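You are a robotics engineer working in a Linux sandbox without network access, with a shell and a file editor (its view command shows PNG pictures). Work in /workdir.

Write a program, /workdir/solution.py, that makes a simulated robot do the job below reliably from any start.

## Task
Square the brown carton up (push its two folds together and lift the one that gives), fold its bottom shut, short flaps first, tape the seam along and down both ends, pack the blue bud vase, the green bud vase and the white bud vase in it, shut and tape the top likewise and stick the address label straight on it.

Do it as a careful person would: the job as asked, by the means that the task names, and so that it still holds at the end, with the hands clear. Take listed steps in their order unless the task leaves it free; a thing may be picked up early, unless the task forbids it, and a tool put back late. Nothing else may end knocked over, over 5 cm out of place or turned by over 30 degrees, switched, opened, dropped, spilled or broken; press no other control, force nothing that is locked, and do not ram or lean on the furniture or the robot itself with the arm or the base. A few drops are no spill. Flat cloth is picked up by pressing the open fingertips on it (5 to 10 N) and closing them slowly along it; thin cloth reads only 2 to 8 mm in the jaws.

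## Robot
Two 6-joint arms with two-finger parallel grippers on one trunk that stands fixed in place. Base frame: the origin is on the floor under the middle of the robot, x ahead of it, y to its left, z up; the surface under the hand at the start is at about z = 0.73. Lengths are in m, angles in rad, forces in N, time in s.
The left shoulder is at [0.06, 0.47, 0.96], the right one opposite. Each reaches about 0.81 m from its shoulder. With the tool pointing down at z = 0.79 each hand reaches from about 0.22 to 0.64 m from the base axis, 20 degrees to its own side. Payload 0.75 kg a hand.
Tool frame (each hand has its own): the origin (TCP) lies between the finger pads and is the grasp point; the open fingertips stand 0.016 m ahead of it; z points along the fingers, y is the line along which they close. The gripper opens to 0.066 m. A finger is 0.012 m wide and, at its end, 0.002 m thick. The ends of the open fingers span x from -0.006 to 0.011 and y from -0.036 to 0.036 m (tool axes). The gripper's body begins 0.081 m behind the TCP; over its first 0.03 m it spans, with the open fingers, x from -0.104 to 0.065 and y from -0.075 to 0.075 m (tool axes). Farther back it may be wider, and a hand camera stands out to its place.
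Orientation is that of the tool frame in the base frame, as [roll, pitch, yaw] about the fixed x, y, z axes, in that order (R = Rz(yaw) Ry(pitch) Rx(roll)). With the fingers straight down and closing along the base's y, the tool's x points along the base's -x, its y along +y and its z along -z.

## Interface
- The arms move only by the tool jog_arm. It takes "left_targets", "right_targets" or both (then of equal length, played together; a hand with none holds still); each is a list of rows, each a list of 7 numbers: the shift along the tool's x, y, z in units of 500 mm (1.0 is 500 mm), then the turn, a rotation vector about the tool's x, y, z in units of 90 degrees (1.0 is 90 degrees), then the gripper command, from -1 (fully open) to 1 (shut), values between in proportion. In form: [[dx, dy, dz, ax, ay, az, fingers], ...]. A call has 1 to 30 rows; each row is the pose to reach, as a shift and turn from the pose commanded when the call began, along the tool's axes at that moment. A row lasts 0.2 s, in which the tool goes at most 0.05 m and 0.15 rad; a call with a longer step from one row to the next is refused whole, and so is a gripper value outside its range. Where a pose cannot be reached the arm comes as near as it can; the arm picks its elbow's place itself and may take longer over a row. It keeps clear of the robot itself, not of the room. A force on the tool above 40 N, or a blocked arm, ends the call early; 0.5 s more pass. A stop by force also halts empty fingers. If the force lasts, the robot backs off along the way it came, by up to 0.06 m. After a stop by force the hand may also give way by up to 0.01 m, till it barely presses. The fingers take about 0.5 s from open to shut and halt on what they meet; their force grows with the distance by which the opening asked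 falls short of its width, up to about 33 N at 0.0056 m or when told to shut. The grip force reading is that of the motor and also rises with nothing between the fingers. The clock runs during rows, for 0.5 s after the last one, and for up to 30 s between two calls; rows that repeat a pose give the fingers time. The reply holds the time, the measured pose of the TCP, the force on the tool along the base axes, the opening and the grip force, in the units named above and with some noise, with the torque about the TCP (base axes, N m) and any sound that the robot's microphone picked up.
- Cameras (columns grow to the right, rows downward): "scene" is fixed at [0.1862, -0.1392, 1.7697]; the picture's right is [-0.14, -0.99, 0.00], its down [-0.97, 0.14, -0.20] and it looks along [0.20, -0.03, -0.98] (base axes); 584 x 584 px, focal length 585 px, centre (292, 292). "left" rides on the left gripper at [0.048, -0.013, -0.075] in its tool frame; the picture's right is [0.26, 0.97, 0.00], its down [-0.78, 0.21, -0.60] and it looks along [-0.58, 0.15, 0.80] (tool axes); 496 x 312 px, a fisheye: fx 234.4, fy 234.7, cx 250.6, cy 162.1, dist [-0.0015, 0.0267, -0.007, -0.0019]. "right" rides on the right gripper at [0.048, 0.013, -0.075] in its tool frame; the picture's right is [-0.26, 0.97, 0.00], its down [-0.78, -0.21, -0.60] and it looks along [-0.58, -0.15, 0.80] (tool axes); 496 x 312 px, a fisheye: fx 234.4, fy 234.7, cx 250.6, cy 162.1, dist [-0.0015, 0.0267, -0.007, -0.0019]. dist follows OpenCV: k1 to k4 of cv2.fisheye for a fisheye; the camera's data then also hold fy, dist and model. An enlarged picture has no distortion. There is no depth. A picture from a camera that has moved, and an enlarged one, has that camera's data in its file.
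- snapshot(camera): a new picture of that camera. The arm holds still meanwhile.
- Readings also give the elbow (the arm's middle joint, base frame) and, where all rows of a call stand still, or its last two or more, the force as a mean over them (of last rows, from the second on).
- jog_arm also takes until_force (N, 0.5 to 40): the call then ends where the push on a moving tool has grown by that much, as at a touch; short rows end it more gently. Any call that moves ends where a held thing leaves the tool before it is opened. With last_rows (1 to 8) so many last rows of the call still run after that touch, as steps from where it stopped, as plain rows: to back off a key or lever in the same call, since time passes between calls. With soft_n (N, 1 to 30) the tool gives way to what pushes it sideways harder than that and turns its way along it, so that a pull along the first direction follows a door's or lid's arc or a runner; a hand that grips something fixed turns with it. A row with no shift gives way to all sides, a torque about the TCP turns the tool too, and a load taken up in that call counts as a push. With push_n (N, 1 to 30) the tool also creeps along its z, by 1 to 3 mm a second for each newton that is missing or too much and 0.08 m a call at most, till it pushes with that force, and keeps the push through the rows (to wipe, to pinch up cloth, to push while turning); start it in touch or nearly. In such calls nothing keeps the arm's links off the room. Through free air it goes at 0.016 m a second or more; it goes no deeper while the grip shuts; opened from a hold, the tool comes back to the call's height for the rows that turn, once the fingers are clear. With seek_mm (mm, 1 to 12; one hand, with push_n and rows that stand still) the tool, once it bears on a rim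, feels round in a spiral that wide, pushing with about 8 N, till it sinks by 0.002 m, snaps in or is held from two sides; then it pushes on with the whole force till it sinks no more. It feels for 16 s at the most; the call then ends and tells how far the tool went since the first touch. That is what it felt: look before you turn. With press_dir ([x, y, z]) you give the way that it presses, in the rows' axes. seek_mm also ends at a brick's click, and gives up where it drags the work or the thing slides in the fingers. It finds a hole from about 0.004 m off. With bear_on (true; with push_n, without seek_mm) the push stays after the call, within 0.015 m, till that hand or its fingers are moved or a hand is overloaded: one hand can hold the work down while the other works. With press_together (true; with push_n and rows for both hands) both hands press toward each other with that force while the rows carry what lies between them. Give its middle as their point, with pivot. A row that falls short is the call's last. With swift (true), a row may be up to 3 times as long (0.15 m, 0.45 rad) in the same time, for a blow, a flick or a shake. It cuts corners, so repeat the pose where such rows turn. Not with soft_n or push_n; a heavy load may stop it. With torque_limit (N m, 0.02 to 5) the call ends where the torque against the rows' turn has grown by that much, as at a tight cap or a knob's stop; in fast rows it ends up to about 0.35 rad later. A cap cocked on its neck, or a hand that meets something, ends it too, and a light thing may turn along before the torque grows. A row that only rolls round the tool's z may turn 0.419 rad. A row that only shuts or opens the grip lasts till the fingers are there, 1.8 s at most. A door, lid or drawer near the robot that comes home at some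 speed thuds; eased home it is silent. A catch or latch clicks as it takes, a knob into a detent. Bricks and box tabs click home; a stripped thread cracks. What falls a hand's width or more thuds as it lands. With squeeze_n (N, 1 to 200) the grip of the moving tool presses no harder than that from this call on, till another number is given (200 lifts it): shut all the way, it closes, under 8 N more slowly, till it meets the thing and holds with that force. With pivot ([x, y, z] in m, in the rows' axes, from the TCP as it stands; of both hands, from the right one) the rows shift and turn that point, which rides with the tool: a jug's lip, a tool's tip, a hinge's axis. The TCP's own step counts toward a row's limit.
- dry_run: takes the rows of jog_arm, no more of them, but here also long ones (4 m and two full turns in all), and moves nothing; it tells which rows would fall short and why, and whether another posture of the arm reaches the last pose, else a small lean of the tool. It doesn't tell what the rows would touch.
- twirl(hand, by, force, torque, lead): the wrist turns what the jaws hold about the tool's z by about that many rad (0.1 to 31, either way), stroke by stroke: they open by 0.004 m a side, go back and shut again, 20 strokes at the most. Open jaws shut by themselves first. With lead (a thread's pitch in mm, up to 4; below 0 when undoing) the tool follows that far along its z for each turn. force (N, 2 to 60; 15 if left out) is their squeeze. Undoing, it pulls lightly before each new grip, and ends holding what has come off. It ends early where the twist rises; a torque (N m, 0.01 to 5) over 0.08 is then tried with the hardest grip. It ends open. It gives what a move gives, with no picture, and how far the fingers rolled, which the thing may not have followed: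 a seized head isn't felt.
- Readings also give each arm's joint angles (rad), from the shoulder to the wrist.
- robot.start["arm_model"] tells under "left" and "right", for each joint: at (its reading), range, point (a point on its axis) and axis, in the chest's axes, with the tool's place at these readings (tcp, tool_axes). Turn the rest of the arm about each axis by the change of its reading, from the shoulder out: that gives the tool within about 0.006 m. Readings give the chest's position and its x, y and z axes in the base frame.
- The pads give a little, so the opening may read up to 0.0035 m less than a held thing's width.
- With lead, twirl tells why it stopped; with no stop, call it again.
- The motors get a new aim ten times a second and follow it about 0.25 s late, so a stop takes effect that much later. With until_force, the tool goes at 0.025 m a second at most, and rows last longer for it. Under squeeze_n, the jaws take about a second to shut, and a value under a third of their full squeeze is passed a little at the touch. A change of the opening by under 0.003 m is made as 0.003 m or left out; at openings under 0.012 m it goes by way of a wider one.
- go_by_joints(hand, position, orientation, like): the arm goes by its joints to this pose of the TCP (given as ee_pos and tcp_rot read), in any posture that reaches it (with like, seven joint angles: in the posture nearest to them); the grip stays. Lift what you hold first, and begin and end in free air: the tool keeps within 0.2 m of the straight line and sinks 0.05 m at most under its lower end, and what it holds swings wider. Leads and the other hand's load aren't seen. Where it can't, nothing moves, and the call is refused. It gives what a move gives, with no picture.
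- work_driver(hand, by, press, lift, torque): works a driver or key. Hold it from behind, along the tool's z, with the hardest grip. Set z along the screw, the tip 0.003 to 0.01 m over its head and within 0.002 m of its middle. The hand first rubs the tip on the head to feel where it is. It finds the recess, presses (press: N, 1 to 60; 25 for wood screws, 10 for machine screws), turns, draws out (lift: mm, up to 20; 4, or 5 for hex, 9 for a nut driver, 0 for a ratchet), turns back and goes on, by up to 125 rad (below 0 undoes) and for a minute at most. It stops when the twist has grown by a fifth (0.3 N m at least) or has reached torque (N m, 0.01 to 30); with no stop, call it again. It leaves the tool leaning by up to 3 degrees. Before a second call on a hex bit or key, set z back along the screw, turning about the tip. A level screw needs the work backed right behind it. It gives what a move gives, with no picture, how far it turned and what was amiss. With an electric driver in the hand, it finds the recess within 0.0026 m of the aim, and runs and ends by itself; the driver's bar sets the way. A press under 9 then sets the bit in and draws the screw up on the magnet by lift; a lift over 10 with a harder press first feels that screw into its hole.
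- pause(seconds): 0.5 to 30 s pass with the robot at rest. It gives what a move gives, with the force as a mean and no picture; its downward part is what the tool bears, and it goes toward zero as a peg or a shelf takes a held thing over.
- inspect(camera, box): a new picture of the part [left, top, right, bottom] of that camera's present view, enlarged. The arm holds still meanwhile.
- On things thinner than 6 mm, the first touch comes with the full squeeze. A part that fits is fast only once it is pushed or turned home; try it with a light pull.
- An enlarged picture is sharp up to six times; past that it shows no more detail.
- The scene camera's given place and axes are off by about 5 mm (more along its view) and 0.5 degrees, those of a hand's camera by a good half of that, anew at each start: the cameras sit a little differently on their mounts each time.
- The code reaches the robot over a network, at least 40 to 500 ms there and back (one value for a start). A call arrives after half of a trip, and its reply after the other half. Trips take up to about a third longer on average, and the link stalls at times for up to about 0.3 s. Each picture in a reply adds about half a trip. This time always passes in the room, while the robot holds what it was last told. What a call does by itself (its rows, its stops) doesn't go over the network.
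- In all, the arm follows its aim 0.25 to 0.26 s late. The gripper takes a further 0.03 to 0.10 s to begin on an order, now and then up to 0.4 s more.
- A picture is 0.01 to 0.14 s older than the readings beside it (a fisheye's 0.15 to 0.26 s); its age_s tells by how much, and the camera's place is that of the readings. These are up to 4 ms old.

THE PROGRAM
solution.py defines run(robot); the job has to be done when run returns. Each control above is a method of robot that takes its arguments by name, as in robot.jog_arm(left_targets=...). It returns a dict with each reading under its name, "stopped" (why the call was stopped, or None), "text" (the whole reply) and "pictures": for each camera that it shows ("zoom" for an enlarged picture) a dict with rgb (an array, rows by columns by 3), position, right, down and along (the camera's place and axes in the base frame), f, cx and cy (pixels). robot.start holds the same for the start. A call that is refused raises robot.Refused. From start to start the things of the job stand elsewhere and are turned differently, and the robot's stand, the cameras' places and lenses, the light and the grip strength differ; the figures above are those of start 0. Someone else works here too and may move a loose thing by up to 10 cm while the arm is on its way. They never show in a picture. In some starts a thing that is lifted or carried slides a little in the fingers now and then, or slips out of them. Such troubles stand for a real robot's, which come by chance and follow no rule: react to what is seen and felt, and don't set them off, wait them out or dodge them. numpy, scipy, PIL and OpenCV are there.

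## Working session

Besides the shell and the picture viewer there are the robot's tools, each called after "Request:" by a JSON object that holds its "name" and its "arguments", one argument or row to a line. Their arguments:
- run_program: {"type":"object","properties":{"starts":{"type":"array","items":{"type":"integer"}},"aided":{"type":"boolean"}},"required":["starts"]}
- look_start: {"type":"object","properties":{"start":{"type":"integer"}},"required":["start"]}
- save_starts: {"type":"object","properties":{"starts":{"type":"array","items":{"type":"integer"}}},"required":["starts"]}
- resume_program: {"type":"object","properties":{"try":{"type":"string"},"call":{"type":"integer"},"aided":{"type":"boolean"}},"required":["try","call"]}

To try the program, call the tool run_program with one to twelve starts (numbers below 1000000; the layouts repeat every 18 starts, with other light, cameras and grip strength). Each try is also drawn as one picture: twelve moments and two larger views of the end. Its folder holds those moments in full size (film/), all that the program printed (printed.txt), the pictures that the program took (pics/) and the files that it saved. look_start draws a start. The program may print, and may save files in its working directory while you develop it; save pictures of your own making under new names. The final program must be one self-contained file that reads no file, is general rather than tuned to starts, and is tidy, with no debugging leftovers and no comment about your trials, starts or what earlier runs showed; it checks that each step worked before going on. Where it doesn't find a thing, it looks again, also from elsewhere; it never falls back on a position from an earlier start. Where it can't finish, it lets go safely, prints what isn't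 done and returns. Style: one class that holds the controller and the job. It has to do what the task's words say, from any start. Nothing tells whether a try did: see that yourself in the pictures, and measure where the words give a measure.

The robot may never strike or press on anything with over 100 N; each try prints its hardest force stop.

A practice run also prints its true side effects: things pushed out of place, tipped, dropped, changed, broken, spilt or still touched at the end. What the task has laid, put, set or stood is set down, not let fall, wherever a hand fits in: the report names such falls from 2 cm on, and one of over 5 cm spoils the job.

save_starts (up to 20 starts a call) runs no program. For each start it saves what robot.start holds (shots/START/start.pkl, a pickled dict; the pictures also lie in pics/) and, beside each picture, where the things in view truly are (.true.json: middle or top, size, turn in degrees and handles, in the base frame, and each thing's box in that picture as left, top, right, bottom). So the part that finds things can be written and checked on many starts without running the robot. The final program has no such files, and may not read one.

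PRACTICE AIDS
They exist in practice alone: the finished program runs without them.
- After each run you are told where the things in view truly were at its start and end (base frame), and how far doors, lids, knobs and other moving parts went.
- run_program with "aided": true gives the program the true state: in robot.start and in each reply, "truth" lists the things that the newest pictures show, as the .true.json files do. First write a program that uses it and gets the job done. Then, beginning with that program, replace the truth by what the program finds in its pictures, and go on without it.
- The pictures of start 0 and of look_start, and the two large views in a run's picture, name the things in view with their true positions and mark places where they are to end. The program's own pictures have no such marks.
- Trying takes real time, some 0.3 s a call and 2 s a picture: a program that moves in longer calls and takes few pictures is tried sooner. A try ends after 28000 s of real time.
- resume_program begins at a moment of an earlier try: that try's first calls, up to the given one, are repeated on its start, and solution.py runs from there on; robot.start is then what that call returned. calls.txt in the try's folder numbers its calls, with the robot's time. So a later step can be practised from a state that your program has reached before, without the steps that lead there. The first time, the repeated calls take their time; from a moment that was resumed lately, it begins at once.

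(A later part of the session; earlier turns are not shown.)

```bash
cd /workdir/src; cat 7_find.py
```

```text
    # ------------------------------------------------------------ finding things

    def find_flat(self, guess=(0.42, -0.22, -np.pi / 2), reach=0.28):
        """Place of the flat carton, and the scene view that shows it. Where that camera misses it, a hand looks too."""
        def sought(views):
            place, score = seek(views, 'brown', flat_shape, guess, reach, np.arange(-90, 90, 4) * DEG, 0.006)
            return place if score > 0.2 else None

        self.scene = self.snapshot('scene')
        place = sought(self.true(self.scene))
        if place is None:
            place = self.search_table('the flat carton', 'right', [*guess[:2], TABLE], 0.4, sought)
            self.park('right')
        view = self.zoom([*place[:2], TABLE], 0.24)
        place, share, _ = refine(self.true(view), 'brown', flat_shape, place, [0.02, 0.02, 0.1])
        if share < 0.4:
            raise Trouble('the flat carton was not found')
        return place, view

    def measure_flat(self, count):
        """Finds the flat carton and calibrates the arms and cameras on it."""
        self.park()
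        place, view = self.find_flat()
        self.blocks.setdefault('wall', [(pose([0.4, place[1] - WALL_GAP - 0.5, 1]), np.array([1, 0.5, 1]))])
        for _ in range(3):
            views, first = [view], place
            for side in SIDES:
                views += self.tour(side, [*place[:2], TABLE], 0.34, count)
                self.park(side)
            place, view = self.find_flat(first, 0.14)
            if norm(place[:2] - first[:2]) < 0.003 and abs(place[2] - first[2]) < DEG:
                break
        else:
            raise Trouble('the flat carton does not keep still')
        for _ in range(2):
            traced = [(view, len(self.places), trace_flat(*self.true(view), place)) for view in views]
            sightings = self.sightings + [sighting for sighting in traced if sighting[2] is not None]
            self.errors, places = calibrate(sightings, self.places + [place], self.errors)
            place = places[-1]
        self.sightings = [(dict(view, rgb=None, maps=None), k, edges) for view, k, edges in sightings]
        self.places = places
        if min(sum(view['camera'] == side for view, _, _ in sightings) for side in SIDES) < 3:
            raise Trouble('the hands did not see enough of the flat carton')
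        self.note_tube([*place, FLAT_SKEW])

    def search(self, what, centre, half, tour, fit):
        """Looks with the scene camera, whose view an arm may block, and along a hand's tour till the fit succeeds."""
        views = self.true(self.zoom(centre, half))
        for view in tour:
            views += self.true(view)
            for some in (views, views[1:], views[-1:])[:len(views) - 1]:
                found = fit(some)
                if found is not None:
                    return found
        raise Trouble(what + ' was not found')

    def search_table(self, what, side, centre, distance, fit):
        return self.search(what, centre, 0.25, self.tour(side, centre, distance, 5, (60, 72, 85)), fit)

    def ground(self, points):
        """Height of what a vase would stand on at these points."""
        over_board = block_distance(board_blocks(self.board)[0], points * [1, 1, 0] + BOARD_TOP * Z) < 0.001
        return np.where(over_board, BOARD_TOP, TABLE)

    def note_vase(self, colour, foot):
        self.vases[colour], self.blocks[colour] = foot, vase_blocks(foot)

    def find_vases(self, colours):
        """Finds the board and the vases that are still to be packed."""
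        def fit(views):
            board, score = seek(views, 'wood', board_shape, [0.38, 0.08, 0], 0.22, np.arange(0, 180, 5) * DEG)
            self.board, share, _ = refine(views, 'wood', board_shape, board, [0.02, 0.02, 0.1])
            feet = [seek_vase(views, colour, np.array([*board[:2], BOARD_TOP]), 0.2, self.ground) for colour in colours]
            return feet if score > 0.2 and share > 0.4 and all(foot is not None for foot in feet) else None

        guess = (0.38, 0.08) if self.board is None else self.board[:2]
        for colour, foot in zip(colours, self.search_table('a vase', 'left', [*guess, BOARD_TOP], 0.32, fit)):
            self.note_vase(colour, foot)
        self.blocks['board'] = board_blocks(self.board)

    def find_label(self):
        def fit(views):
            feeder, _ = seek(views, 'navy', feeder_shape, [0.55, 0.05, 0], 0.25, np.arange(-45, 45, 6) * DEG, 0.005)
            label, score = seek(views, 'paper', label_shape, feeder * [1, 1, 0], 0.045,
                                np.arange(-60, 61, 4) * DEG, 0.003)
            label, share, _ = refine(views, 'paper', label_shape, label, [0.02, 0.02, 0.1], (0.006, 0.003))
            return label if score > 0.18 and share > 0.4 else None

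        guess = (0.53, 0.06) if self.label is None else self.label[:2]
        self.label = self.search_table('the label', 'left', [*guess, LABEL_Z], 0.28, fit)
        self.blocks['feeder'] = feeder_blocks(self.label)

    def find_gun(self):
        """Finds the tape gun on the right of the table or, if it was not laid back, any way up round where it fell."""
        def fit(views):
            shapes = [partial(gun_shape, flipped=flipped) for flipped in faces]
            fits = [seek(views, 'red', shape, [*guess[:2], 0], reach, np.arange(-turn, turn + 1, 4) * DEG)
                    for shape in shapes]
            best = np.argmax([score for _, score in fits])
            gun, share, hits = refine(views, 'red', shapes[best], fits[best][0], [0.02, 0.02, 0.1])
            self.note('gun fit', len(views), gun * [1, 1, 1 / DEG], [round(fit[1], 2) for fit in fits], share, hits)  # dev
            return (gun, faces[best]) if fits[best][1] > 0.2 and share > 0.4 - 0.1 * faces[best] and hits > 40 else None

        if self.gun_home is None:
            guess = np.array([0.58, self.tube[1] - 0.33]) if self.gun is None else self.gun[:2]
            centre, reach, turn, faces = guess + [-0.15, 0.03], 0.22, 60, [False]
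        else:
            centre, guess, reach, turn, faces = self.fallen, self.fallen, 0.4, 180, [False, True]
        self.gun, self.flipped = self.search_table('the tape gun', 'right', [*centre[:2], GUN_Z], 0.36, fit)
        self.blocks['gun'] = gun_blocks(self.gun, self.flipped)
        self.fallen = apply(gun_frame(self.gun, self.flipped), (GUN_HUB + GUN_HANDLE) / 2)

    def keep_watch(self):
        """Looks whether someone has moved the things that stand about, and finds those anew that are moved or lost."""
        self.park()
        before, self.watched = self.watched, self.snapshot('scene')
        finders = [(list(self.vases), partial(self.find_vases, list(self.vases))), (['feeder'], self.find_label),
                   (['gun'], self.find_gun)]
        self.note('watch', [round(float(changed(*self.true(before or self.watched, self.watched), self.blocks[name])), 2) for names, _ in finders for name in names if name in self.blocks])  # dev
        for names, find in finders if self.edge else ():
            if any(name not in self.blocks or changed(*self.true(before, self.watched), self.blocks[name]) > 0.4
                   for name in names):
                with suppress(Trouble):
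                    find()
                self.park()
        if self.site is not None and min(work_margins(self.site, self.obstacles(['carton']), self.edge)) < 0:
            self.site = plan_work(self.obstacles(['carton']), self.edge)[0]

    def note_carton(self, solids, place):
        self.blocks['carton'] = carton_blocks(solids, level(*place[:2], TABLE, place[2]))

    def note_tube(self, tube):
        self.tube, self.stands = np.array(tube), False
        self.note_carton(tube_shape(self.tube, self.upright), self.tube)

    def find_tube(self):
        """Measures the opened carton as it lies, from the scene camera and the right hand. Tells how well it fits."""
        guess, shape = self.tube, partial(tube_shape, shut=self.upright)
        self.park('left')
        views = [*self.tour('right', [*guess[:2], 0.79], 0.36, 2 + self.retrying, (35, 50))]
        self.park('right')
        views.append(self.zoom([*guess[:2], 0.8], 0.3))
        fits = []
        for skew in np.array([90] if self.upright else [90, 65, 40, 20, 5]) * DEG:
            start, _ = seek(self.true(views[-1]), 'brown', shape, skewed(guess, skew), 0.12,
                            np.arange(-40, 41, 4) * DEG, 0.005)
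            fits.append(refine(self.true(*views), 'brown', shape, start, [0.02, 0.02, 0.1, 0.3],
                               (0.02, 0.012, 0.006, 0.003)))
            if fits[-1][1] > 0.7:
                break
        tube, share, _ = max(fits, key=lambda fit: fit[1])
        self.note('tube', tube[:2], tube[2:] / DEG, share)  # dev
        if share < 0.4:
            raise Trouble('the lying carton was not found')
        self.note_tube(tube)
        return share

    def measure_tube(self):
        """Measures the lying carton, however far it has been opened."""
        if self.lifted:
            self.find_tube()
            self.lifted = self.tube[3] > 5 * DEG
        if not self.lifted:
            self.measure_flat(3)

    def lies_still(self):
        view = self.true(self.zoom([*self.tube[:2], TABLE], 0.26))
        now, share, _ = refine(view, 'brown', lambda p: tube_shape([*p, self.tube[3]], self.upright), self.tube[:3],
                               [0.02, 0.02, 0.1], (0.02, 0.01, 0.004))
        leniency = 1 + 2 * np.sin(self.tube[3])
        self.note('lies', (now - self.tube[:3]) * [1000, 1000, 1 / DEG], share)  # dev
        return share > 0.45 and np.all(np.abs(now - self.tube[:3]) < leniency * np.array([0.004, 0.004, 2 * DEG]))

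    def note_box(self, place, short, long):
        """Notes where the carton is expected to stand, square, with its short and long flaps at these angles."""
        self.box, self.stands = np.array([*place[:3], np.pi / 2, *np.array([short, long, short, long]) * DEG]), True
        self.note_carton(box_shape(self.box, self.upright), self.box)

    def fit_box(self, views, guess, reaches=(0.015, 0.008, 0.004, 0.003)):
        spread = [0.02, 0.02, 0.1, 0.05] + [0.15] * 4
        return refine(views, 'brown', partial(box_shape, upright=self.upright), guess, spread, reaches)[:2]

    def find_box(self):
        """Measures the standing carton and its flaps with all cameras. Tells how well it fits."""
        def sought(flaps, degrees):
            shape, turns = partial(box_shape, upright=self.upright), np.arange(-degrees, degrees + 1, 4) * DEG
            return seek(self.true(views[0]), 'brown', shape, [*self.box[:3], np.pi / 2, *flaps], 0.14, turns)[0]

        self.park()
        views = [self.zoom(standing(self.box, self.upright)[:3, 3] + 0.03 * Z, 0.27)]
        guess = sought(self.box[4:], 40)
        self.note_carton(box_shape(guess, self.upright), guess)
        for side in SIDES:
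            views += self.tour(side, standing(guess, self.upright)[:3, 3], 0.36, 1 + self.retrying, (40, 50, 60))
            self.park(side)
        fits = [self.fit_box(self.true(*views), guess)]
        for flaps in FLAP_STATES if fits[0][1] < 0.65 or self.retrying else ():
            fits.append(self.fit_box(self.true(*views), sought(np.tile(flaps, 2) * DEG, 88)))
        box, share = max(fits, key=lambda fit: fit[1] + 0.03 * (fit is fits[0]))
        self.note('box', box[:2], box[2:] / DEG, [round(fit[1], 2) for fit in fits[1:]], share)  # dev
        if share < 0.5:
            raise Trouble('the standing carton was not found')
        box[4:] = np.roll(box[4:], 2 * (abs(wrap(box[2] - self.site[2])) > np.pi / 2))
        box[2] = self.site[2] + wrap(2 * (box[2] - self.site[2])) / 2
        self.box = box
        self.note_carton(box_shape(box, self.upright), box)
        return share

    def find_carton(self, shut):
        """Finds out whether the carton lies or stands and, once its bottom is shut, which way up."""
        lying_fit = standing_fit = 0
        self.upright, self.tube = shut, laid(self.site) if shut else self.tube
        with suppress(Trouble):
            lying_fit = self.find_tube()
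        self.upright = False
        self.note_box(self.site, 90 * shut, 90 * shut)
        with suppress(Trouble):
            standing_fit = self.find_box()
        if not lying_fit and not standing_fit:
            raise Trouble('the carton was not found')
        if lying_fit > standing_fit:
            self.upright = shut
            self.note_tube(self.tube)
        elif shut and not self.seam_is_taped():
            self.upright = True
            self.note_box(self.box, 0, 0)

    def follow_box(self, angles=None):
        """Checks with the scene camera that the carton has shifted little, and gives its frame as it stands now."""
        self.box[4:] = self.box[4:] if angles is None else np.array(angles) * DEG
        view = self.true(self.zoom(standing(self.box, self.upright)[:3, 3], 0.22))
        now, share = self.fit_box(view, self.box, (0.015, 0.008, 0.004))
        self.note('still', (now - self.box)[:2] * 1000, (now - self.box)[2:] / DEG, share)  # dev
        if share < 0.45 or norm(now[:2] - self.box[:2]) > 0.018 or abs(now[2] - self.box[2]) > 8 * DEG:
            raise Trouble('the carton has been moved')
        self.box[:3] = now[:3]
        return standing(self.box, self.upright)
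```

```bash
cd /workdir/src; sed -n 255,560p 8_stages.py
```

```text
        return self.flipped or strayed and leeway('right', way, GUN_OPENING, self.obstacles(['gun'])) < 0.005

    def hang_gun(self):
        """Lifts a fallen gun by the end of its handle, so that it turns in the fingers and hangs nose down."""
        def margins(hold):
            yield 0.03 - 0.0002 * (88 - hold[0])
            yield leeway('right', filled(hanging_way(self.gun, self.flipped, *hold)), WIDE, blocks)
            yield leeway('right', laying_way(self.gun_home, hold[1]), 0, blocks) + 0.01

        self.find_gun()
        blocks = self.obstacles(['gun'])
        hold, margin = best_of(itertools.product((88, 74, 60), (0, 180)), margins)
        self.note('hang', hold, margin)  # dev
        if margin < -0.02:
            raise Trouble('the tape gun is out of reach')
        way = hanging_way(self.gun, self.flipped, *hold)
        self.reach('right', way, WIDE)
        self.settle(0.015, right=way[1])
        if not self.gun_lies_still():
            raise Trouble('the tape gun has been moved')
        self.settle(0.01, right=way[2])
        self.fingers('right', 0)
        self.hold_gun(on_handle(0, hold[1]), 'hanging gun')
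        self.glide(0.012, right=way[3:])

    def lay_gun(self):
        """Lays the hanging gun down in its place, red side up."""
        way = laying_way(self.gun_home, 180 * (self.grasp[1, 1] < 0))
        self.reach('right', way)
        self.glide(0.01, right=way[1:])
        self.let_go('right', GUN_OPENING)
        self.lift_off('right', height=0.1)
        self.fallen, self.blocks['gun'] = apply(gun_frame(self.gun_home), GUN_HUB), gun_blocks(self.gun_home)

    def take_gun(self):
        for _ in range(4):
            self.find_gun()
            if self.gun_home is not None and self.lies_badly():
                self.hang_gun()
                self.lay_gun()
                continue
            qs = self.gun_way(self.gun, GUN_GRASP)
            self.travel('right', qs[0], GUN_OPENING)
            self.note('gun q', qs[0], qs[-1], ease(qs))  # dev
            self.settle(0.02, right=forward('right', qs[2]))
            if self.gun_lies_still():
                break
            self.glide(right=forward('right', qs[0]))
        else:
            raise Trouble('the tape gun does not lie ready to be taken')
        self.settle(0.01, right=forward('right', qs[3]))
        self.fingers('right', 0)
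        self.note('handle', self.opening['right'], self.robot.last['right_grasp_force'])  # dev
        self.hold_gun(GUN_GRASP)
        self.gun_home = self.gun if self.gun_home is None else self.gun_home
        self.glide(0.012, right=forward('right', qs[0]))
        self.measure_grasp([0.01])

    def put_gun(self):
        """Lays the gun back. Where it has tipped in the fingers, its nose lands first and the table tips it back."""
        qs = self.gun_way(self.gun_home, pose(self.grasp[:3, 3], GUN_GRASP[:3, :3]))
        high, near, _, down = forward('right', qs)
        self.travel('right', qs[0])
        self.settle(0.02, right=near)
        self.glide(0.005, right=[down, (down, -3 * Z)])
        self.rep('laid')  # dev
        self.glide(right=raised(down, max(self.at('right')[2, 3] - down[2, 3] - 0.003, 0)))
        self.let_go('right', GUN_OPENING)
        self.gun, self.gun_home, self.blocks['gun'] = self.gun_home, None, gun_blocks(self.gun_home)
        self.glide(right=high)

    def measure_grasp(self, slides=(0.002, 0.01)):
        """Finds with the hand's camera how the gun sits in the fingers, where it turns more readily than it slides."""
        view, hand, within = self.true(self.snapshot('right')), self.at('right'), inverse(self.grasp)
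        fits = [refine(view, 'red', lambda p: placed(hand @ twist(p) @ within, GUN_RED), np.zeros(6),
                       [slide, 0.002, slide, 0.04, 0.2, 0.12], (0.02, 0.012, 0.006, 0.003)) for slide in slides]
        slip, share, _ = max(fits, key=lambda fit: fit[1] + 0.08 * (fit is fits[0]))
        self.note('slip', slip[:3] * 1000, slip[3:] / DEG, [round(fit[1], 2) for fit in fits])  # dev
        if share < 0.5 or not 0.017 < self.opening['right'] < 0.028:
            raise Trouble('the tape gun is not in the fingers as it should be')
        self.hold_gun(self.grasp @ inverse(twist(slip)))

    def run_gun(self, step, *spots):
        """Leads the roller through spots: x, height and the handle's angle, then the push along the seam and down."""
        frame, self.heard = standing(self.box, self.upright), []
        waypoints = [(gun_at(*spot[:3]) @ self.grasp, np.array([spot[3], 0, -spot[4]]) if spot[3:] else NO_PUSH)
                     for spot in spots]
        self.glide(step, right=carry(frame, waypoints))
        self.note('gun', np.array(spots[-1]), (inverse(frame) @ self.at('right') @ inverse(self.grasp))[:3, 3] - LONG_H * Z, self.heard)  # dev
        return ' '.join(self.heard)

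    def dab(self, end, degrees, heights):
        """Dabs the roller on an end wall, harder at each of the heights, till the roll is heard to unwind.

        It does so briskly, as the gun would yield in the fingers to a slow push. Gives what was heard."""
        for k, height in enumerate(heights):
            clear = (end * (ROLLER_OUT + 0.024), height, degrees)
            self.run_gun(0.012, clear)
            pressed = (end * (ROLLER_OUT - min(0.004 + 0.003 * k, 0.014)), height, degrees, -end * 4.5, 0)
            heard = self.run_gun(0.045, pressed, pressed, clear)
            self.measure_grasp()
            if 'rip' in heard:
                return heard
        return ''

    def start_tape(self):
        """Sticks the tape's end on the far wall and takes the roller up over the edge.

        Where the end has caught too low and the tape snaps on its way up, it is torn off and started higher."""
        clear, frame = -ROLLER_OUT - 0.024, standing(self.box, self.upright)
        lean = next((degrees for degrees in range(124, 108, -2) if far_elbow(frame, degrees, self.grasp) > 0.95), 108)
        self.note('lean', lean, far_elbow(frame, lean, self.grasp))  # dev
        self.glide(left=(self.goal('left'), -23 * Z))
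        for higher in (0, 0.003, 0.008):
            self.run_gun(0.02, (clear, 0, min(lean, 115)))
            if not self.dab(-1, min(lean, 120), np.add(LEG_STARTS, higher)):
                raise Trouble('the tape did not stick to the wall')
            if 'snap' not in self.dab(-1, lean, LEG_TOPS):
                break
            self.run_gun(0.012, (clear - 0.02, 0.075, 105))
        self.glide(left=(self.goal('left'), -18 * Z))
        self.run_gun(0.008, (clear + 0.008, ROLLER_UP + 0.013, 110), (-0.09, ROLLER_UP + 0.011, 88),
                     (-0.09, ROLLER_UP + 0.003, 85))

    def roll_tape(self, height, stretch):
        """Rolls lightly along the top and presses at each place. Gives the roller's height there, as it was felt."""
        for x, degrees in stretch:
            torn = 'snap' in self.run_gun(0.008, (x, height, degrees, 2, 3))
            for force in (6, 8, 10):
                heard = self.run_gun(0.008, (x, height, degrees, (6 - force) / np.tan(degrees * DEG), force))
                roller = inverse(standing(self.box, self.upright)) @ self.at('right') @ inverse(self.grasp)
                height = np.clip(roller[2, 3] - LONG_H + 0.0005, ROLLER_UP - 0.009, ROLLER_UP + 0.009)
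                heard += self.run_gun(0.008, (x, height, degrees, 2, 3))
                if torn or 'snap' in heard:
                    raise Trouble('the tape has torn')
                if 'rip' in heard:
                    break
        return height

    def end_tape(self):
        """Sticks the tape down the near wall and tears it off."""
        self.dab(1, 23, LEG_TOPS)
        self.dab(1, 25, [LEG_MIDDLE])
        self.dab(1, 28, LEG_ENDS)
        self.run_gun(0.012, (0.19, 0.0365, 45))

    def tape_shows(self, view, spots):
        """For spots in a row on the carton's middle line, whether it is redder there than on either side."""
        view, frame = self.true(view)[0], standing(self.box, self.upright)
        strips = spots[:, None] + np.linspace(-0.004, 0.004, 5)[:, None] * unit(spots[1] - spots[0])

        def redness(y, half):
            patches = strips[:, :, None] + np.linspace(y - half, y + half, 9)[:, None] * Y
            colours = colours_at(view, apply(frame, patches.reshape(-1, 3)))
            return np.log(np.median(colours.reshape(len(spots), -1, 3), axis=1)) @ [1, -1, 0]

        self.note('redder', np.round(100 * (redness(0, 0.016) - np.maximum(redness(-0.042, 0.008), redness(0.042, 0.008)))))  # dev
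        return redness(0, 0.016) - np.maximum(redness(-0.042, 0.008), redness(0.042, 0.008)) > 0.035

    def tape_covers(self, views, spots):
        """Whether each spot shows tape in one view or another, since glare may bleach it in any of them."""
        return any(map(np.all, itertools.accumulate((self.tape_shows(view, spots) for view in views), np.logical_or)))

    def seam_is_taped(self):
        top = standing(self.box, self.upright)[:3, 3]
        self.park()
        views = itertools.chain([self.zoom(top, 0.16)], self.tour('right', top, 0.36, 2, (40, 50, 60)))
        taped = self.tape_covers(views, grid(np.linspace(-0.09, 0.09, 19), [0], [LONG_H]))
        self.park()
        return taped

    def end_is_taped(self, side):
        """Looks with a hand at the end wall on its side."""
        frame = standing(self.box, self.upright)
        leg = grid([-SIGN[side] * (HALF_L + CARD)], [0], LONG_H - np.array([0.011, 0.02, 0.029]))
        views = self.tour(side, apply(frame, leg[1]), 0.2, 3, (55, 70, 85, 100), -SIGN[side] * frame[:3, 0])
        views = self.legs(views, frame, side)  # dev
        taped = self.tape_covers(views, leg)
        self.park(side)
        return taped

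    def tape_is_on(self):
        return self.seam_is_taped() and all(map(self.end_is_taped, SIDES))

    def tape_seam(self):
        """Runs the gun up the far wall, along the seam and down the near wall, while the left hand holds the carton."""
        frame = self.follow_box()
        self.reach('right', [frame @ T @ self.grasp for T in TAPE_WAY])
        self.measure_grasp()
        self.start_tape()
        height = self.roll_tape(ROLLER_UP - 0.001, [(-0.09, 85), (-0.05, 85), (-0.01, 85)])
        self.measure_grasp()
        self.glide(left=carry(frame, [holding_down(TWO_TIPS, 0, 0, 0.025)]))
        self.glide(0.02, {'left': 0.016}, left=carry(frame, [holding_aside(-0.053, 0.025)]))
        self.glide(0.008, left=carry(frame, [holding_aside(-0.053), holding_aside(-0.053, 0, 12)]))
        self.rep('aside')  # dev
        height = self.roll_tape(height, [(0.023, 82), (0.057, 69), (0.09, 57)])
        self.run_gun(0.008, *[(0.097, height, 55, *push) for push in ((2, 3), (0, 6), (0, 6), (2, 3))])
        self.measure_grasp()
        self.run_gun(0.006, (0.097, height, 55, 2, 3), (0.1, height + 0.008, 50),
                     (ROLLER_OUT + 0.02, height + 0.004, 40))
        hop = (-0.053, 0), (-0.053, 0.015), (-0.028, 0.015), (-0.028, 0)
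        self.glide(0.008, left=carry(frame, [holding_aside(*spot) for spot in hop]))
        self.glide(left=carry(frame, [holding_aside(-0.028, 0, 17), holding_aside(-0.028, 0, 17, 2)]))
        self.rep('in')  # dev
        self.end_tape()
        self.rep('ended')  # dev
        self.glide(left=carry(frame, [holding_aside(-0.028), holding_aside(-0.03, 0.02), holding_aside(-0.15, 0.08)]))
        self.glide(right=carry(frame, [gun_at(0.12, 0.06, 70, 0.03) @ self.grasp]))
        self.measure_grasp()

    # ------------------------------------------------------------ moving the standing carton

    def clamp(self, y, z, site):
        """Clamps the carton by its end walls and slides it to a site. Gives its frame there."""
        frame = self.bring({side: [clamping(side, y, z, 0.014), clamping(side, y, z)] for side in SIDES})
        self.both(frame, 0.004, clamping, (y, z), (y, z, 0, CLAMP))
        frames = [standing(place, self.upright) for place in np.linspace(self.box[:3], site, 6)]
        self.glide(0.008, **{side: [carry(each, [clamping(side, y, z, 0, CLAMP)])[0] for each in frames]
                             for side in SIDES})
        self.box[:3] = site
        self.note_carton(box_shape(self.box, self.upright), self.box)
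        return frames[-1]

    def tow(self):
        """Draws the carton to its site by a long flap, with whichever hand reaches it best."""
        def margins(hold):
            yield 0.02 - 0.0002 * abs(hold[3]) if abs(self.box[4 + hold[1]]) < 25 * DEG else -1
            yield leeway(hold[0], towing_way(self.box, self.site, self.upright, *hold[1:]), WIDE,
                         self.obstacles(['carton']))

        (side, *hold), margin = best_of(itertools.product(SIDES, (FRONT, BACK), (-90, 90), (0, 18, -18)), margins)
        self.note('tow', side, hold, margin)  # dev
        if margin > -0.005:
            way = towing_way(self.box, self.site, self.upright, *hold)
            self.reach(side, way, WIDE)
            self.settle(0.012, **{side: way[1]})
            self.pinch_flap(side)
            self.glide(0.01, **{side: way[2:-1]})
            self.fingers(side, 0.033)
            self.glide(**{side: way[-1]})
            self.box[:3] = self.site
            self.find_box()

    def strayed(self, distance, degrees):
        return norm(self.box[:2] - self.site[:2]) > distance or abs(self.box[2] - self.site[2]) > degrees * DEG

    def place_box(self):
        """Measures the standing carton and brings it back to its site. Open at both ends, it is too weak to clamp."""
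        self.find_box()
        stiff = self.upright or min(self.box[4 + NEAR], self.box[4 + FAR]) > 70 * DEG
        if self.strayed(0.04, 15) or self.strayed(0.015, 7) and not stiff:
            self.tow()
        if self.strayed(0.012, 5) and stiff:
            z = 0.005 if self.upright else -0.022
            self.both(self.clamp(0, z, self.site), 0.012, clamping, (0, z), (0, z, 0.02), (0, z + 0.1, 0.025))
            self.find_box()

    def lay_down(self):
        """Lifts the carton by two spots near its front wall, so that it turns between them onto its back wall."""
        frame = self.clamp(0.037, -0.005, self.site)
        up, down = ((0.037, -0.005), (0.032, 0.034), (0.012, 0.049)), ((0, 0.037), (-0.021, 0.027), (-0.021, 0.005))
        self.both(frame, 0.005, clamping, *[(y, z, 0, LIFTING_CLAMP) for y, z in up])
        self.wait(5)
        self.both(frame, 0.005, clamping, *[(y, z, 0, LIFTING_CLAMP) for y, z in down])
        self.both(frame, 0.005, clamping, (-0.027, -0.004, 0, LIFTING_CLAMP), (-0.027, -0.004))
        self.both(frame, 0.008, clamping, (-0.027, 0, 0.02), (-0.02, 0.08, 0.025))
        self.upright = True
        self.note_tube(laid(self.site))

    # ------------------------------------------------------------ packing

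    def look_at_vase(self, side, colour):
        """Measures a vase with the camera of the hand that is about to take it."""
        foot = vase_below(*self.true(self.snapshot(side)), self.vases[colour])
        if foot is None:
            raise Trouble(f'the {colour} vase has been moved')
        self.note('vase', colour, (foot - self.vases[colour]) * 1000)  # dev
        self.note_vase(colour, foot)

    def sits_deep(self, side):
        """Whether the hand's camera sees the held vase well between the fingers and not out toward their tips."""
        view = self.true(self.snapshot(side))[0]
        frame = self.at(side) @ inverse(self.load[side].grasp)
        foot = vase_below(view, frame[:3, 3])
        self.note('seat', None if foot is None else 1000 * apply(inverse(frame), foot), self.opening[side])  # dev
        return foot is None or apply(inverse(frame), foot)[0] > -0.005

    def take_vase(self, side, colour, heading, pitch):
        """Lifts a vase a little by its neck, and takes it anew if it sits badly."""
        def hand(back):
            return vase_frame(self.vases[colour], heading) @ on_neck(pitch, back)

        self.reach(side, [hand(0.06), hand(0)], NECK_OPENING)
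        self.look_at_vase(side, colour)
        for tries in range(3):
            self.settle(0.012, **{side: hand(0.027)})
            self.look_at_vase(side, colour)
            self.settle(0.006, **{side: [hand(0.018), shifted(hand(0), -0.0015 * tries * toward(heading))]})
            self.fingers(side, 0, 20)
            self.note('neck', self.opening[side])  # dev
            self.hold(side, colour, 0.1, 0.03 * Z, VASE_POINTS, on_neck(pitch))
            self.glide(0.01, **{side: [raised(hand(0), up) for up in (0.002, 0.005, 0.035)]})
            self.check_vase(side)
            if self.sits_deep(side) or tries == 2:
                return
```

```bash
cd /workdir/src; cat 2_models.py; cat t31.py; cat ../dev/flt.sh ../dev/sum.sh
```

```text
# ---------------------------------------------------------------- shapes of the things, each a list of convex solids

CUBE = grid((0, 1), (0, 1), (0, 1))
RING = np.array([toward(angle) for angle in np.arange(20) * np.pi / 10])
VASE_RADIUS, BOARD_TOP, LABEL_Z = 0.0265, TABLE + 0.012, TABLE + 0.075
LABEL_HALF = np.array([0.051, 0.03, 0.0001])
BOARD_HALF, FEEDER_HALF = np.array([0.095, 0.085, 0.006]), np.array([0.06, 0.06, 0.0375])
GUN_Z = TABLE + 0.029
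GUN_HUB, GUN_HANDLE = np.array([-0.106, 0.06, 0.0]), np.array([-0.227, 0.033, 0.0])
GUN_MASS, GUN_CENTRE = 0.4, np.array([-0.11, 0.04, 0.0])


def brick(centre, half):
    return np.asarray(centre) + (2 * CUBE - 1) * half


def drum(centre, *rings):
    """A round solid through the rings (radius, height)."""
    return np.vstack([centre + RING * radius + Z * height for radius, height in rings])


def placed(T, solids):
    return [apply(T, solid) for solid in solids]


def carton(skew, upper, lower):
    """Walls and flaps in the carton's frame; the flaps' angles, inward, go near, front, far, back."""
    u, v = X * HALF_L, toward(skew) * HALF_W
    corners, solids = [u - v, u + v, v - u, -u - v, u - v], []
    for k in range(4):
        start, edge, height = corners[k], corners[k + 1] - corners[k], LONG_H if k % 2 else SHORT_H
        along = edge / np.hypot(edge[0], edge[1])
        out = np.array([along[1], -along[0], 0])
        solids.append(start - Z * height + CUBE @ [edge, 2 * height * Z, out * CARD])
        for up, angle in ((Z, upper[k]), (-Z, lower[k])):
            reach, face = up * np.cos(angle) - out * np.sin(angle), out * np.cos(angle) + up * np.sin(angle)
            hinge = start + along * 0.004 + (out - face) * CARD / 2 + up * height
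            solids.append(hinge + CUBE @ [edge - along * 0.008, reach * FLAP, face * CARD])
    return solids


def lying(x, y, yaw, skew):
    """Frame of a carton that lies on a long wall; its upper flaps are those toward the robot."""
    return pose([x, y, TABLE + CARD + HALF_W * np.sin(skew)], spin(2, yaw) @ spin(0, np.pi / 2))


FLAT_CARTON = carton(FLAT_SKEW, np.zeros(4), np.zeros(4))


def flat_shape(p):
    return placed(lying(*p, FLAT_SKEW), FLAT_CARTON)


def tube_shape(p, shut):
    return placed(lying(*p), carton(p[3], np.zeros(4), np.full(4, np.pi / 2 * shut)))


def standing(p, upright):
    """Frame of a carton (x, y, yaw) that stands on its shut bottom, or else on the edges of its open top flaps."""
    return level(p[0], p[1], TABLE + LONG_H + (CARD / 2 if upright else FLAP), p[2])


def box_shape(p, upright):
    """A standing carton: x, y, yaw, skew and the angles of its four upper flaps."""
    return placed(standing(p, upright), carton(p[3], p[4:8], np.full(4, np.pi / 2 * upright)))


def board_shape(p):
    return placed(level(p[0], p[1], TABLE + BOARD_HALF[2], p[2]), [brick(0 * Z, BOARD_HALF)])


def feeder_shape(p):
    return placed(level(p[0], p[1], (TABLE + LABEL_Z) / 2, p[2]), [brick(0 * Z, FEEDER_HALF)])


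def label_shape(p, height=LABEL_Z):
    return placed(level(p[0], p[1], height, p[2]), [brick(0 * Z, LABEL_HALF)])


def held_label_shape(p):
    """The free part of a label that the hand holds: place and yaw of its far end, its lean and that end's height."""
    return placed(level(p[0], p[1], p[4], p[2]) @ pose(0 * Z, spin(1, p[3])),
                  [brick(-0.034 * X, LABEL_HALF * [2 / 3, 1, 1])])


# The red parts of the tape gun. Its frame lies in the roller, x toward the nose, z out of the hub.
GUN_RED = [drum(GUN_HUB, (0.037, 0.0235), (0.037, 0.0245)),
           np.vstack([GUN_HANDLE + octant * ([0.0575, 0.0035, 0.009] + 0.007 * unit(CUBE[1:7]))
                      for octant in 2 * CUBE - 1])]
# Where it lies the wrong way up, its plate hides most of the hub, and the handle sinks to the table.
GUN_BACK = [np.maximum(GUN_RED[0] * [1, 1, -1], [-1, 0.073, -1]), np.minimum(GUN_RED[1] + 0.008 * Z, [-0.174, 1, 1])]


def gun_frame(p, flipped=False):
    return level(p[0], p[1], GUN_Z, p[2]) @ pose(0 * Z, spin(0, np.pi * flipped))


def gun_shape(p, flipped=False):
    return placed(gun_frame(p, flipped), GUN_BACK if flipped else GUN_RED)


GLAZE = [drum(0 * Z, (0.0215, 0.025), (0.0232, 0.032), (0.0208, 0.042), (0.0143, 0.051), (0.008, 0.056)),
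         drum(0 * Z, (0.0088, 0.056), (0.0088, 0.064)), drum(0 * Z, (0.0112, 0.0685), (0.0112, 0.07))]


def vase_shape(foot, colour):
    """The glazed part of a vase, above its brown sleeve. The darker the glaze, the more edge is lost in gloss."""
    swell = {'blue': 1.0, 'green': 1.035, 'white': 1.095}[colour]
    return [solid * [swell, swell, 1] + foot for solid in GLAZE]


def vase_blocks(foot):
    return [(pose(foot + 0.022 * Z), (VASE_RADIUS, 0.022)), (pose(foot + 0.055 * Z), (0.014, 0.015))]


def board_blocks(p):
    return [(level(p[0], p[1], TABLE + BOARD_HALF[2], p[2]), BOARD_HALF)]


def feeder_blocks(p):
    frame = level(p[0], p[1], LABEL_Z, p[2])
    return [(frame @ pose([0.032, 0, -FEEDER_HALF[2]]), FEEDER_HALF),
            (frame @ pose(-0.009 * Z), LABEL_HALF + 0.009 * Z)]


def gun_blocks(p, flipped=False):
    frame = gun_frame(p, flipped)
    return [(frame @ pose(GUN_HUB), (0.056, 0.03)), (frame @ pose([-0.22, 0.03, 0]), (0.075, 0.018, 0.03)),
            (frame @ pose([-0.03, 0.01, 0]), (0.045, 0.028, 0.03))]


def carton_blocks(solids, frame):
    """A block round the carton's solids, along the axes of a frame."""
    corners = apply(inverse(frame), np.vstack(solids))
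    return [(frame @ pose((corners.min(axis=0) + corners.max(axis=0)) / 2), np.ptp(corners, axis=0) / 2)]


from t_util import *
import sys
V,D=light(sys.argv[1]); a,b=int(sys.argv[2]),int(sys.argv[3])
cams=sys.argv[6] if len(sys.argv)>6 else 'lrsz'
W=[v for v in V if a<=v['call']<=b and v['camera'][0] in cams]; print([(v['call'],v['camera'][0]) for v in W])
tile([draw(v,[]) for v in W],int(sys.argv[4]) if len(sys.argv)>4 else 4,int(sys.argv[5]) if len(sys.argv)>5 else 400)
#!/bin/bash
# flt.sh RUN STEP : the log of one step without tracebacks
awk "/^STEP $2 /,/^STEP $(($2+1)) /" /workdir/runs/$1/log.txt | grep -v "^  File\|^    [a-z~^].*(\|Traceback\|^ *[~^]*$\|^<run_path>" | cut -c1-${W:-150}
#!/bin/bash
# sum.sh RUNPREFIX: compact per-start summary of taping and checks
for d in /workdir/runs/$1_start*; do f=$d/log.txt; [ -f $f ] || continue
echo "$(basename $d) grip $(grep -m1 '   handle' $f | awk '{print $3}') dabs $(grep -c '^   gun \[ *-\?0.14 ' $f) legs $(grep '    leg ' $f | awk '{s=$3; sub(/\.\..*/,"",s); printf "%d ",2+2*length(s)}') label $(grep 'label on' $f | tail -1 | sed 's/.*\[\(.*\)\].*/\1/' | tr -s ' ') hold $(grep '   hold' $f | sed 's/.*hold //' | tr -d ' \n')"
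done
```

```bash
cd /workdir/src; sed -n 225,256p 8_stages.py; cat 9_job.py; W=170 ../dev/flt.sh 155_start4076 14 | head -90
```

```text
    def hold_gun(self, grasp, name='gun'):
        self.hold('right', name, GUN_MASS, GUN_CENTRE, GUN_POINTS, grasp)

    @property
    def grasp(self):
        return self.load['right'].grasp

    def gun_way(self, place, grasp):
        """Postures from above the lying gun down to its handle. The hand may come askew, for its wrist's sake."""
        ways = []
        for skew in np.array([0, 4, -4, 8, -8]) * DEG:
            T = gun_frame(place) @ grasp
            T[:3, :3] = spin(2, skew) @ T[:3, :3]
            qs = easiest('right', [raised(T, height) for height in (0.12, 0.08, 0.04, 0)])
            ways += [] if qs is None else [(min(ease(qs), 0.1) - 0.2 * abs(skew), qs)]
        if not ways:
            raise Trouble('the tape gun is out of reach')
        return max(ways, key=lambda way: way[0])[1]

    def gun_lies_still(self):
        view, shape = self.true(self.snapshot('right')), partial(gun_shape, flipped=self.flipped)
        _, share, hits = refine(view, 'red', shape, self.gun, [0.005, 0.005, 0.03], (0.008, 0.004))
        self.note('gun near', share, hits)  # dev
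        return share > 0.5 - 0.15 * self.flipped and hits > 8

    def lies_badly(self):
        """Whether a fallen gun lies the wrong way up, or so that the hand has no room for its working grasp."""
        way = [raised(gun_frame(self.gun) @ GUN_GRASP, height) for height in (0.12, 0.06, 0)]
        strayed = norm((self.gun - self.gun_home) * [1, 1, 0.1]) > 0.04
        return self.flipped or strayed and leeway('right', way, GUN_OPENING, self.obstacles(['gun'])) < 0.005

    # ------------------------------------------------------------ the job

    def square(self):
        """Opens the flat carton into a square tube that lies on a long wall."""
        if self.retrying:
            self.measure_tube()
        if abs(self.tube[3] - np.pi / 2) > 8 * DEG:
            self.make_room()
            self.drag_flat()
            self.open_carton()
            self.find_tube()
        if abs(self.tube[3] - np.pi / 2) > 8 * DEG:
            raise Trouble('the carton is not square')

    def stand(self):
        """Stands the tube, bottom up, where both hands can work on it."""
        self.site = plan_work(self.obstacles(['carton']), self.edge)[0]
        self.note('site', self.site, min(work_margins(self.site, self.obstacles(['carton']), self.edge)))  # dev
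        if self.retrying:
            self.find_carton(False)
        if not self.stands:
            self.stand_carton()
        self.find_box()

    def spread(self, lean=-6):
        """Bends the long flaps outward unless both already lean by so many degrees."""
        self.place_box()
        if max(self.box[4 + FRONT], self.box[4 + BACK]) > lean * DEG:
            self.spread_flaps()
            self.find_box()

    def shut_short(self):
        """Folds the short flaps in and checks that they stay down."""
        self.spread(-1)
        self.fold_short_flaps()
        self.find_box()
        if min(self.box[4 + NEAR], self.box[4 + FAR]) < 76 * DEG:
            raise Trouble('a short flap stands too high')

    def shut_and_tape(self):
        """Folds the long flaps in, tapes them and checks the seam and both ends."""
        self.place_box()
        if self.retrying and self.tape_is_on():
            return
        self.fold_long_flaps()
        self.take_gun()
        self.tape_seam()
        self.put_gun()
        self.find_box()
        if not self.tape_is_on():
            raise Trouble('the tape does not cover the seam and both ends')

    def turn(self):
        """Turns the carton onto its shut bottom, by way of its back wall."""
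        if self.retrying:
            self.find_carton(True)
        if not self.upright:
            self.find_box()
            self.lay_down()
            self.find_tube()
        if not self.stands:
            self.stand_carton()
        self.find_box()

    def pack(self, colour):
        """Sets a vase into the carton and checks that it is there."""
        self.place_box()
        place = self.packed_at(colour) if self.retrying else None
        if place is None:
            self.park()
            self.find_vases(list(self.vases))
            self.park()
            self.pack_vase(colour)
            if self.packed_at(colour) is None:
                raise Trouble(f'the {colour} vase was not seen in the carton')
            place = self.slots[0][0]
        self.slots.remove(min(self.slots, key=lambda slot: norm(np.subtract(slot[0], place))))
        del self.vases[colour]
        self.blocks.pop(colour, None)

    def stick_label(self):
        """Sticks the label on a long top flap and checks that it lies straight."""
        if self.load['left'].name == 'label':
            self.find_box()
        else:
            self.place_box()
            if not self.retrying or self.label_turn() is None:
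                self.take_label()
        if self.load['left'].name == 'label':
            self.lay_label()
        self.smooth_label()
        self.find_box()
        turn = self.label_turn()
        if turn is None or turn > 5 * DEG:
            raise Trouble('the label does not lie straight on the carton')

    def return_gun(self):
        """Lays the gun back if it is not in its place, and takes the hands clear."""
        if self.gun_home is not None:
            self.take_gun()
            self.put_gun()
        self.park()

    def recover(self):
        """Takes the hands clear of the work and puts back what they hold."""
        for side in ('right', 'left'):
            now = self.goal(side)
            back = shifted(now, -0.04 * now[:3, 2] * (now[2, 2] > -0.77 and not self.load[side].name))
            over_carton = self.stands and norm(now[:2, 3] - self.box[:2]) < 0.08
            for rise in (0.995 - now[2, 3] if over_carton else 0.09, 0.05, 0.02) if now[2, 3] < 0.97 else ():
                try:
                    self.glide(0.015, **{side: [back, raised(back, rise)]})
                    break
                except Trouble:
                    continue
        for side in SIDES:
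            if self.load[side].name == 'gun':
                self.put_gun()
            elif self.load[side].name == 'hanging gun':
                self.lay_gun()
            elif self.load[side].name in COLOURS:
                self.set_vase_down(side, self.vases[self.load[side].name])
        self.park()

    def gets_clear(self):
        """Tries a few times to recover. Tells whether that worked."""
        for _ in range(4):
            with suppress(Exception):
                self.recover()
                return True
        return False

    def attempt(self, name, step):
        """Does a step, and again after trouble. Tells whether it got done."""
        for tries in range(4):
            self.retrying = tries > 0
            try:
                self.keep_watch()
                step()
                return True
            except Exception as trouble:
                print(f'Trouble with {name}: {trouble}.')
                if not self.gets_clear():
                    break
        if self.load['left'].name == 'label':
            with suppress(Trouble, self.robot.Refused):
                self.put_label_back()
        return False

    def steps(self):
        return [('looking round', self.survey),
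                ('squaring the carton', self.square),
                ('standing the carton', self.stand),
                ('spreading the bottom flaps', self.spread),
                ('folding the short bottom flaps', self.shut_short),
                ('shutting and taping the bottom', self.shut_and_tape),
                ('turning the carton over', self.turn),
                ('spreading the top flaps', self.spread),
                *[(f'packing the {colour} vase', partial(self.pack, colour)) for colour in COLOURS],
                ('folding the short top flaps', self.shut_short),
                ('shutting and taping the top', self.shut_and_tape),
                ('sticking the label on', self.stick_label),
                ('laying the tape gun back', self.return_gun)]

    def work(self, first=0):
        steps = self.steps()
        for k, (name, step) in list(enumerate(steps))[first:]:
            if not self.attempt(name, step):
                print('Not done: ' + ', '.join(name for name, _ in steps[k:]) + '.')
                return
        print('The carton is packed, taped and labelled.')

STEP 14 laying the tape gun back
   watch [0.72, 0.0]
   gun fit 2 [   0.134   -0.643 -174.254] [0.24, 0.3] 0.6721311475409836 41
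   gun fit 2 [   0.13    -0.642 -175.187] [0.2, 0.29] 0.4823529411764706 41
   hang (88, 0) 0.03
   gun near 0.38235294117647056 13
   gun fit 2 [   0.064   -0.577 -177.537] [0.16, 0.2] 0.4482758620689655 26
   gun fit 3 [   0.064   -0.578 -177.177] [0.17, 0.24] 0.296875 38
   gun fit 2 [ 0.522 -0.489  2.755] [0.15, 0.2] 0.21739130434782608 25
   gun fit 4 [   0.066   -0.588 -173.967] [0.17, 0.27] 0.2358974358974359 46
   gun fit 3 [   0.072   -0.599 -170.733] [0.17, 0.26] 0.21518987341772153 34
   gun fit 1 [   0.074   -0.604 -170.981] [0.25, 0.38] 0.22857142857142856 16
   gun fit 5 [   0.065   -0.581 -176.195] [0.16, 0.26] 0.22676579925650558 61
   gun fit 4 [   0.068   -0.576 -177.465] [0.16, 0.25] 0.22608695652173913 52
   gun fit 1 [ 0.516 -0.498  0.265] [0.31, 0.37] 0.4 28
   gun fit 6 [   0.064   -0.585 -174.933] [0.14, 0.24] 0.22485207100591717 76
   gun fit 5 [   0.065   -0.576 -177.536] [0.14, 0.24] 0.24666666666666667 74
   gun fit 1 [ 0.522 -0.487  2.582] [0.19, 0.19] 0.352112676056338 25
Trouble with laying the tape gun back: the tape gun was not found.
TROUBLE 14 call 1171 <run_path>.Trouble: the tape gun was not found
(most recent call last):
   l [0.169 0.258 0.985] e[-3  3  1] F[1 0 0] r [ 0.399 -0.581  0.994] e[1 1 1] F[-7  5 -3]
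 [1718] trouble:  
  things []
   watch [0.0, 0.87]
   gun fit 2 [   0.062   -0.577 -177.383] [0.19, 0.24] 0.6071428571428571 34
   gun fit 3 [   0.068   -0.601 -172.303] [0.16, 0.23] 0.36585365853658536 45
   gun fit 2 [   0.05    -0.573 -178.667] [0.26, 0.39] 0.4230769230769231 55
   gun fit 2 [   0.052   -0.579 -177.276] [0.19, 0.26] 0.3178294573643411 41
   hang (88, 0) 0.03
   gun near 0.29411764705882354 10
Trouble with laying the tape gun back: the tape gun has been moved.
TROUBLE 14 call 1202 <run_path>.Trouble: the tape gun has been moved
   l [0.169 0.257 0.985] e[-3  3  2] F[2 0 0] r [ 0.3   -0.534  0.783] e[-2  0  0] F[ 3 -1  7]
 [1768] trouble:  
  things []
   watch [0.0, 0.09]
   gun fit 2 [   0.062   -0.573 -178.686] [0.2, 0.27] 0.24812030075187969 33
   gun fit 3 [ 0.507 -0.478  7.036] [0.2, 0.29] 0.3048128342245989 57
   gun fit 2 [ 0.512 -0.451 13.128] [0.18, 0.27] 0.3511450381679389 46
   hang (88, 0) 0.01602146119616983
   gun near 0.30303030303030304 10
Trouble with laying the tape gun back: the tape gun has been moved.
TROUBLE 14 call 1227 <run_path>.Trouble: the tape gun has been moved
   l [0.169 0.258 0.985] e[-2  3  2] F[ 0 -1  1] r [ 0.274 -0.54   0.783] e[0 1 0] F[ 2 -2  8]
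 [1800] trouble:  
  things []
   watch [0.0, 0.0]
   gun fit 2 [ 0.511 -0.492  2.241] [0.31, 0.38] 0.40336134453781514 48
   gun fit 2 [   0.065   -0.582 -175.926] [0.18, 0.22] 0.2702702702702703 30
   gun fit 3 [   0.07    -0.604 -170.846] [0.17, 0.27] 0.3333333333333333 57
   hang (88, 0) 0.03
   gun near 0.5 16
   gun fit 2 [ 0.5   -0.505 12.823] [0.59, 0.25] 0.9104477611940298 122
   gun fit 2 [ 0.5   -0.506 12.545] [0.62, 0.32] 0.9325153374233128 152
   hang (88, 0) 0.01169010895163601
   gun near 0.9186046511627907 79
   gun fit 2 [ 0.561 -0.534  6.571] [0.58, 0.28] 0.8846153846153846 138
   gun q [-0.34  -0.132  2.63   1.522  0.281  1.258] [-0.34   0.447  2.641  2.655  0.633  0.04 ] 0.20055071935349167
   gun near 1.0 62
   handle 0.0217 32.8
   slip [ 0.399 -1.075 -1.253] [-0.148 -0.658 -0.262] [0.91]
  laid l [0.169 0.258 0.985] e[-2  3  2] F[0 0 0] r [ 0.393 -0.521  0.739] e[1 1 1] F[-8  3 10]
 [1937] after:  
The carton is packed, taped and labelled.
end 1937.3 calls 1309 real 1220 step 14 MB 233
```

```bash
cd /workdir/src; python3 t31.py 155_start4076 951 1230 5 330 | cut -c1-900
```

```text
[(952, 's'), (959, 's'), (960, 's'), (964, 'r'), (968, 'r'), (974, 's'), (978, 'l'), (982, 'l'), (986, 'r'), (990, 'r'), (995, 's'), (1000, 'l'), (1005, 'r'), (1008, 's'), (1012, 's'), (1015, 's'), (1018, 'l'), (1022, 'r'), (1024, 's'), (1027, 'l'), (1031, 'l'), (1032, 's'), (1044, 's'), (1046, 's'), (1049, 'r'), (1082, 's'), (1086, 'l'), (1091, 'r'), (1095, 'l'), (1098, 's'), (1099, 's'), (1100, 's'), (1104, 's'), (1105, 's'), (1108, 'l'), (1111, 'l'), (1117, 'l'), (1121, 'l'), (1125, 'l'), (1128, 's'), (1131, 'r'), (1132, 's'), (1135, 'r'), (1139, 'r'), (1150, 's'), (1154, 'r'), (1158, 'r'), (1164, 'r'), (1168, 'r'), (1171, 'r'), (1172, 's'), (1178, 's'), (1179, 's'),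 (1182, 'r'), (1186, 'r'), (1190, 's'), (1193, 'r'), (1194, 's'), (1197, 'r'), (1202, 'r'), (1203, 's'), (1209, 's'), (1210, 's'), (1213, 'r'), (1219, 'r'), (1220, 's'), (1223, 'r'), (1227, 'r'), (1228, 's')]
```

```bash
cd /workdir/src; python3 t31.py 155_start4076 1128 1227 4 420 rs | cut -c1-900
```

```text
[(1128, 's'), (1131, 'r'), (1132, 's'), (1135, 'r'), (1139, 'r'), (1150, 's'), (1154, 'r'), (1158, 'r'), (1164, 'r'), (1168, 'r'), (1171, 'r'), (1172, 's'), (1178, 's'), (1179, 's'), (1182, 'r'), (1186, 'r'), (1190, 's'), (1193, 'r'), (1194, 's'), (1197, 'r'), (1202, 'r'), (1203, 's'), (1209, 's'), (1210, 's'), (1213, 'r'), (1219, 'r'), (1220, 's'), (1223, 'r'), (1227, 'r')]
```

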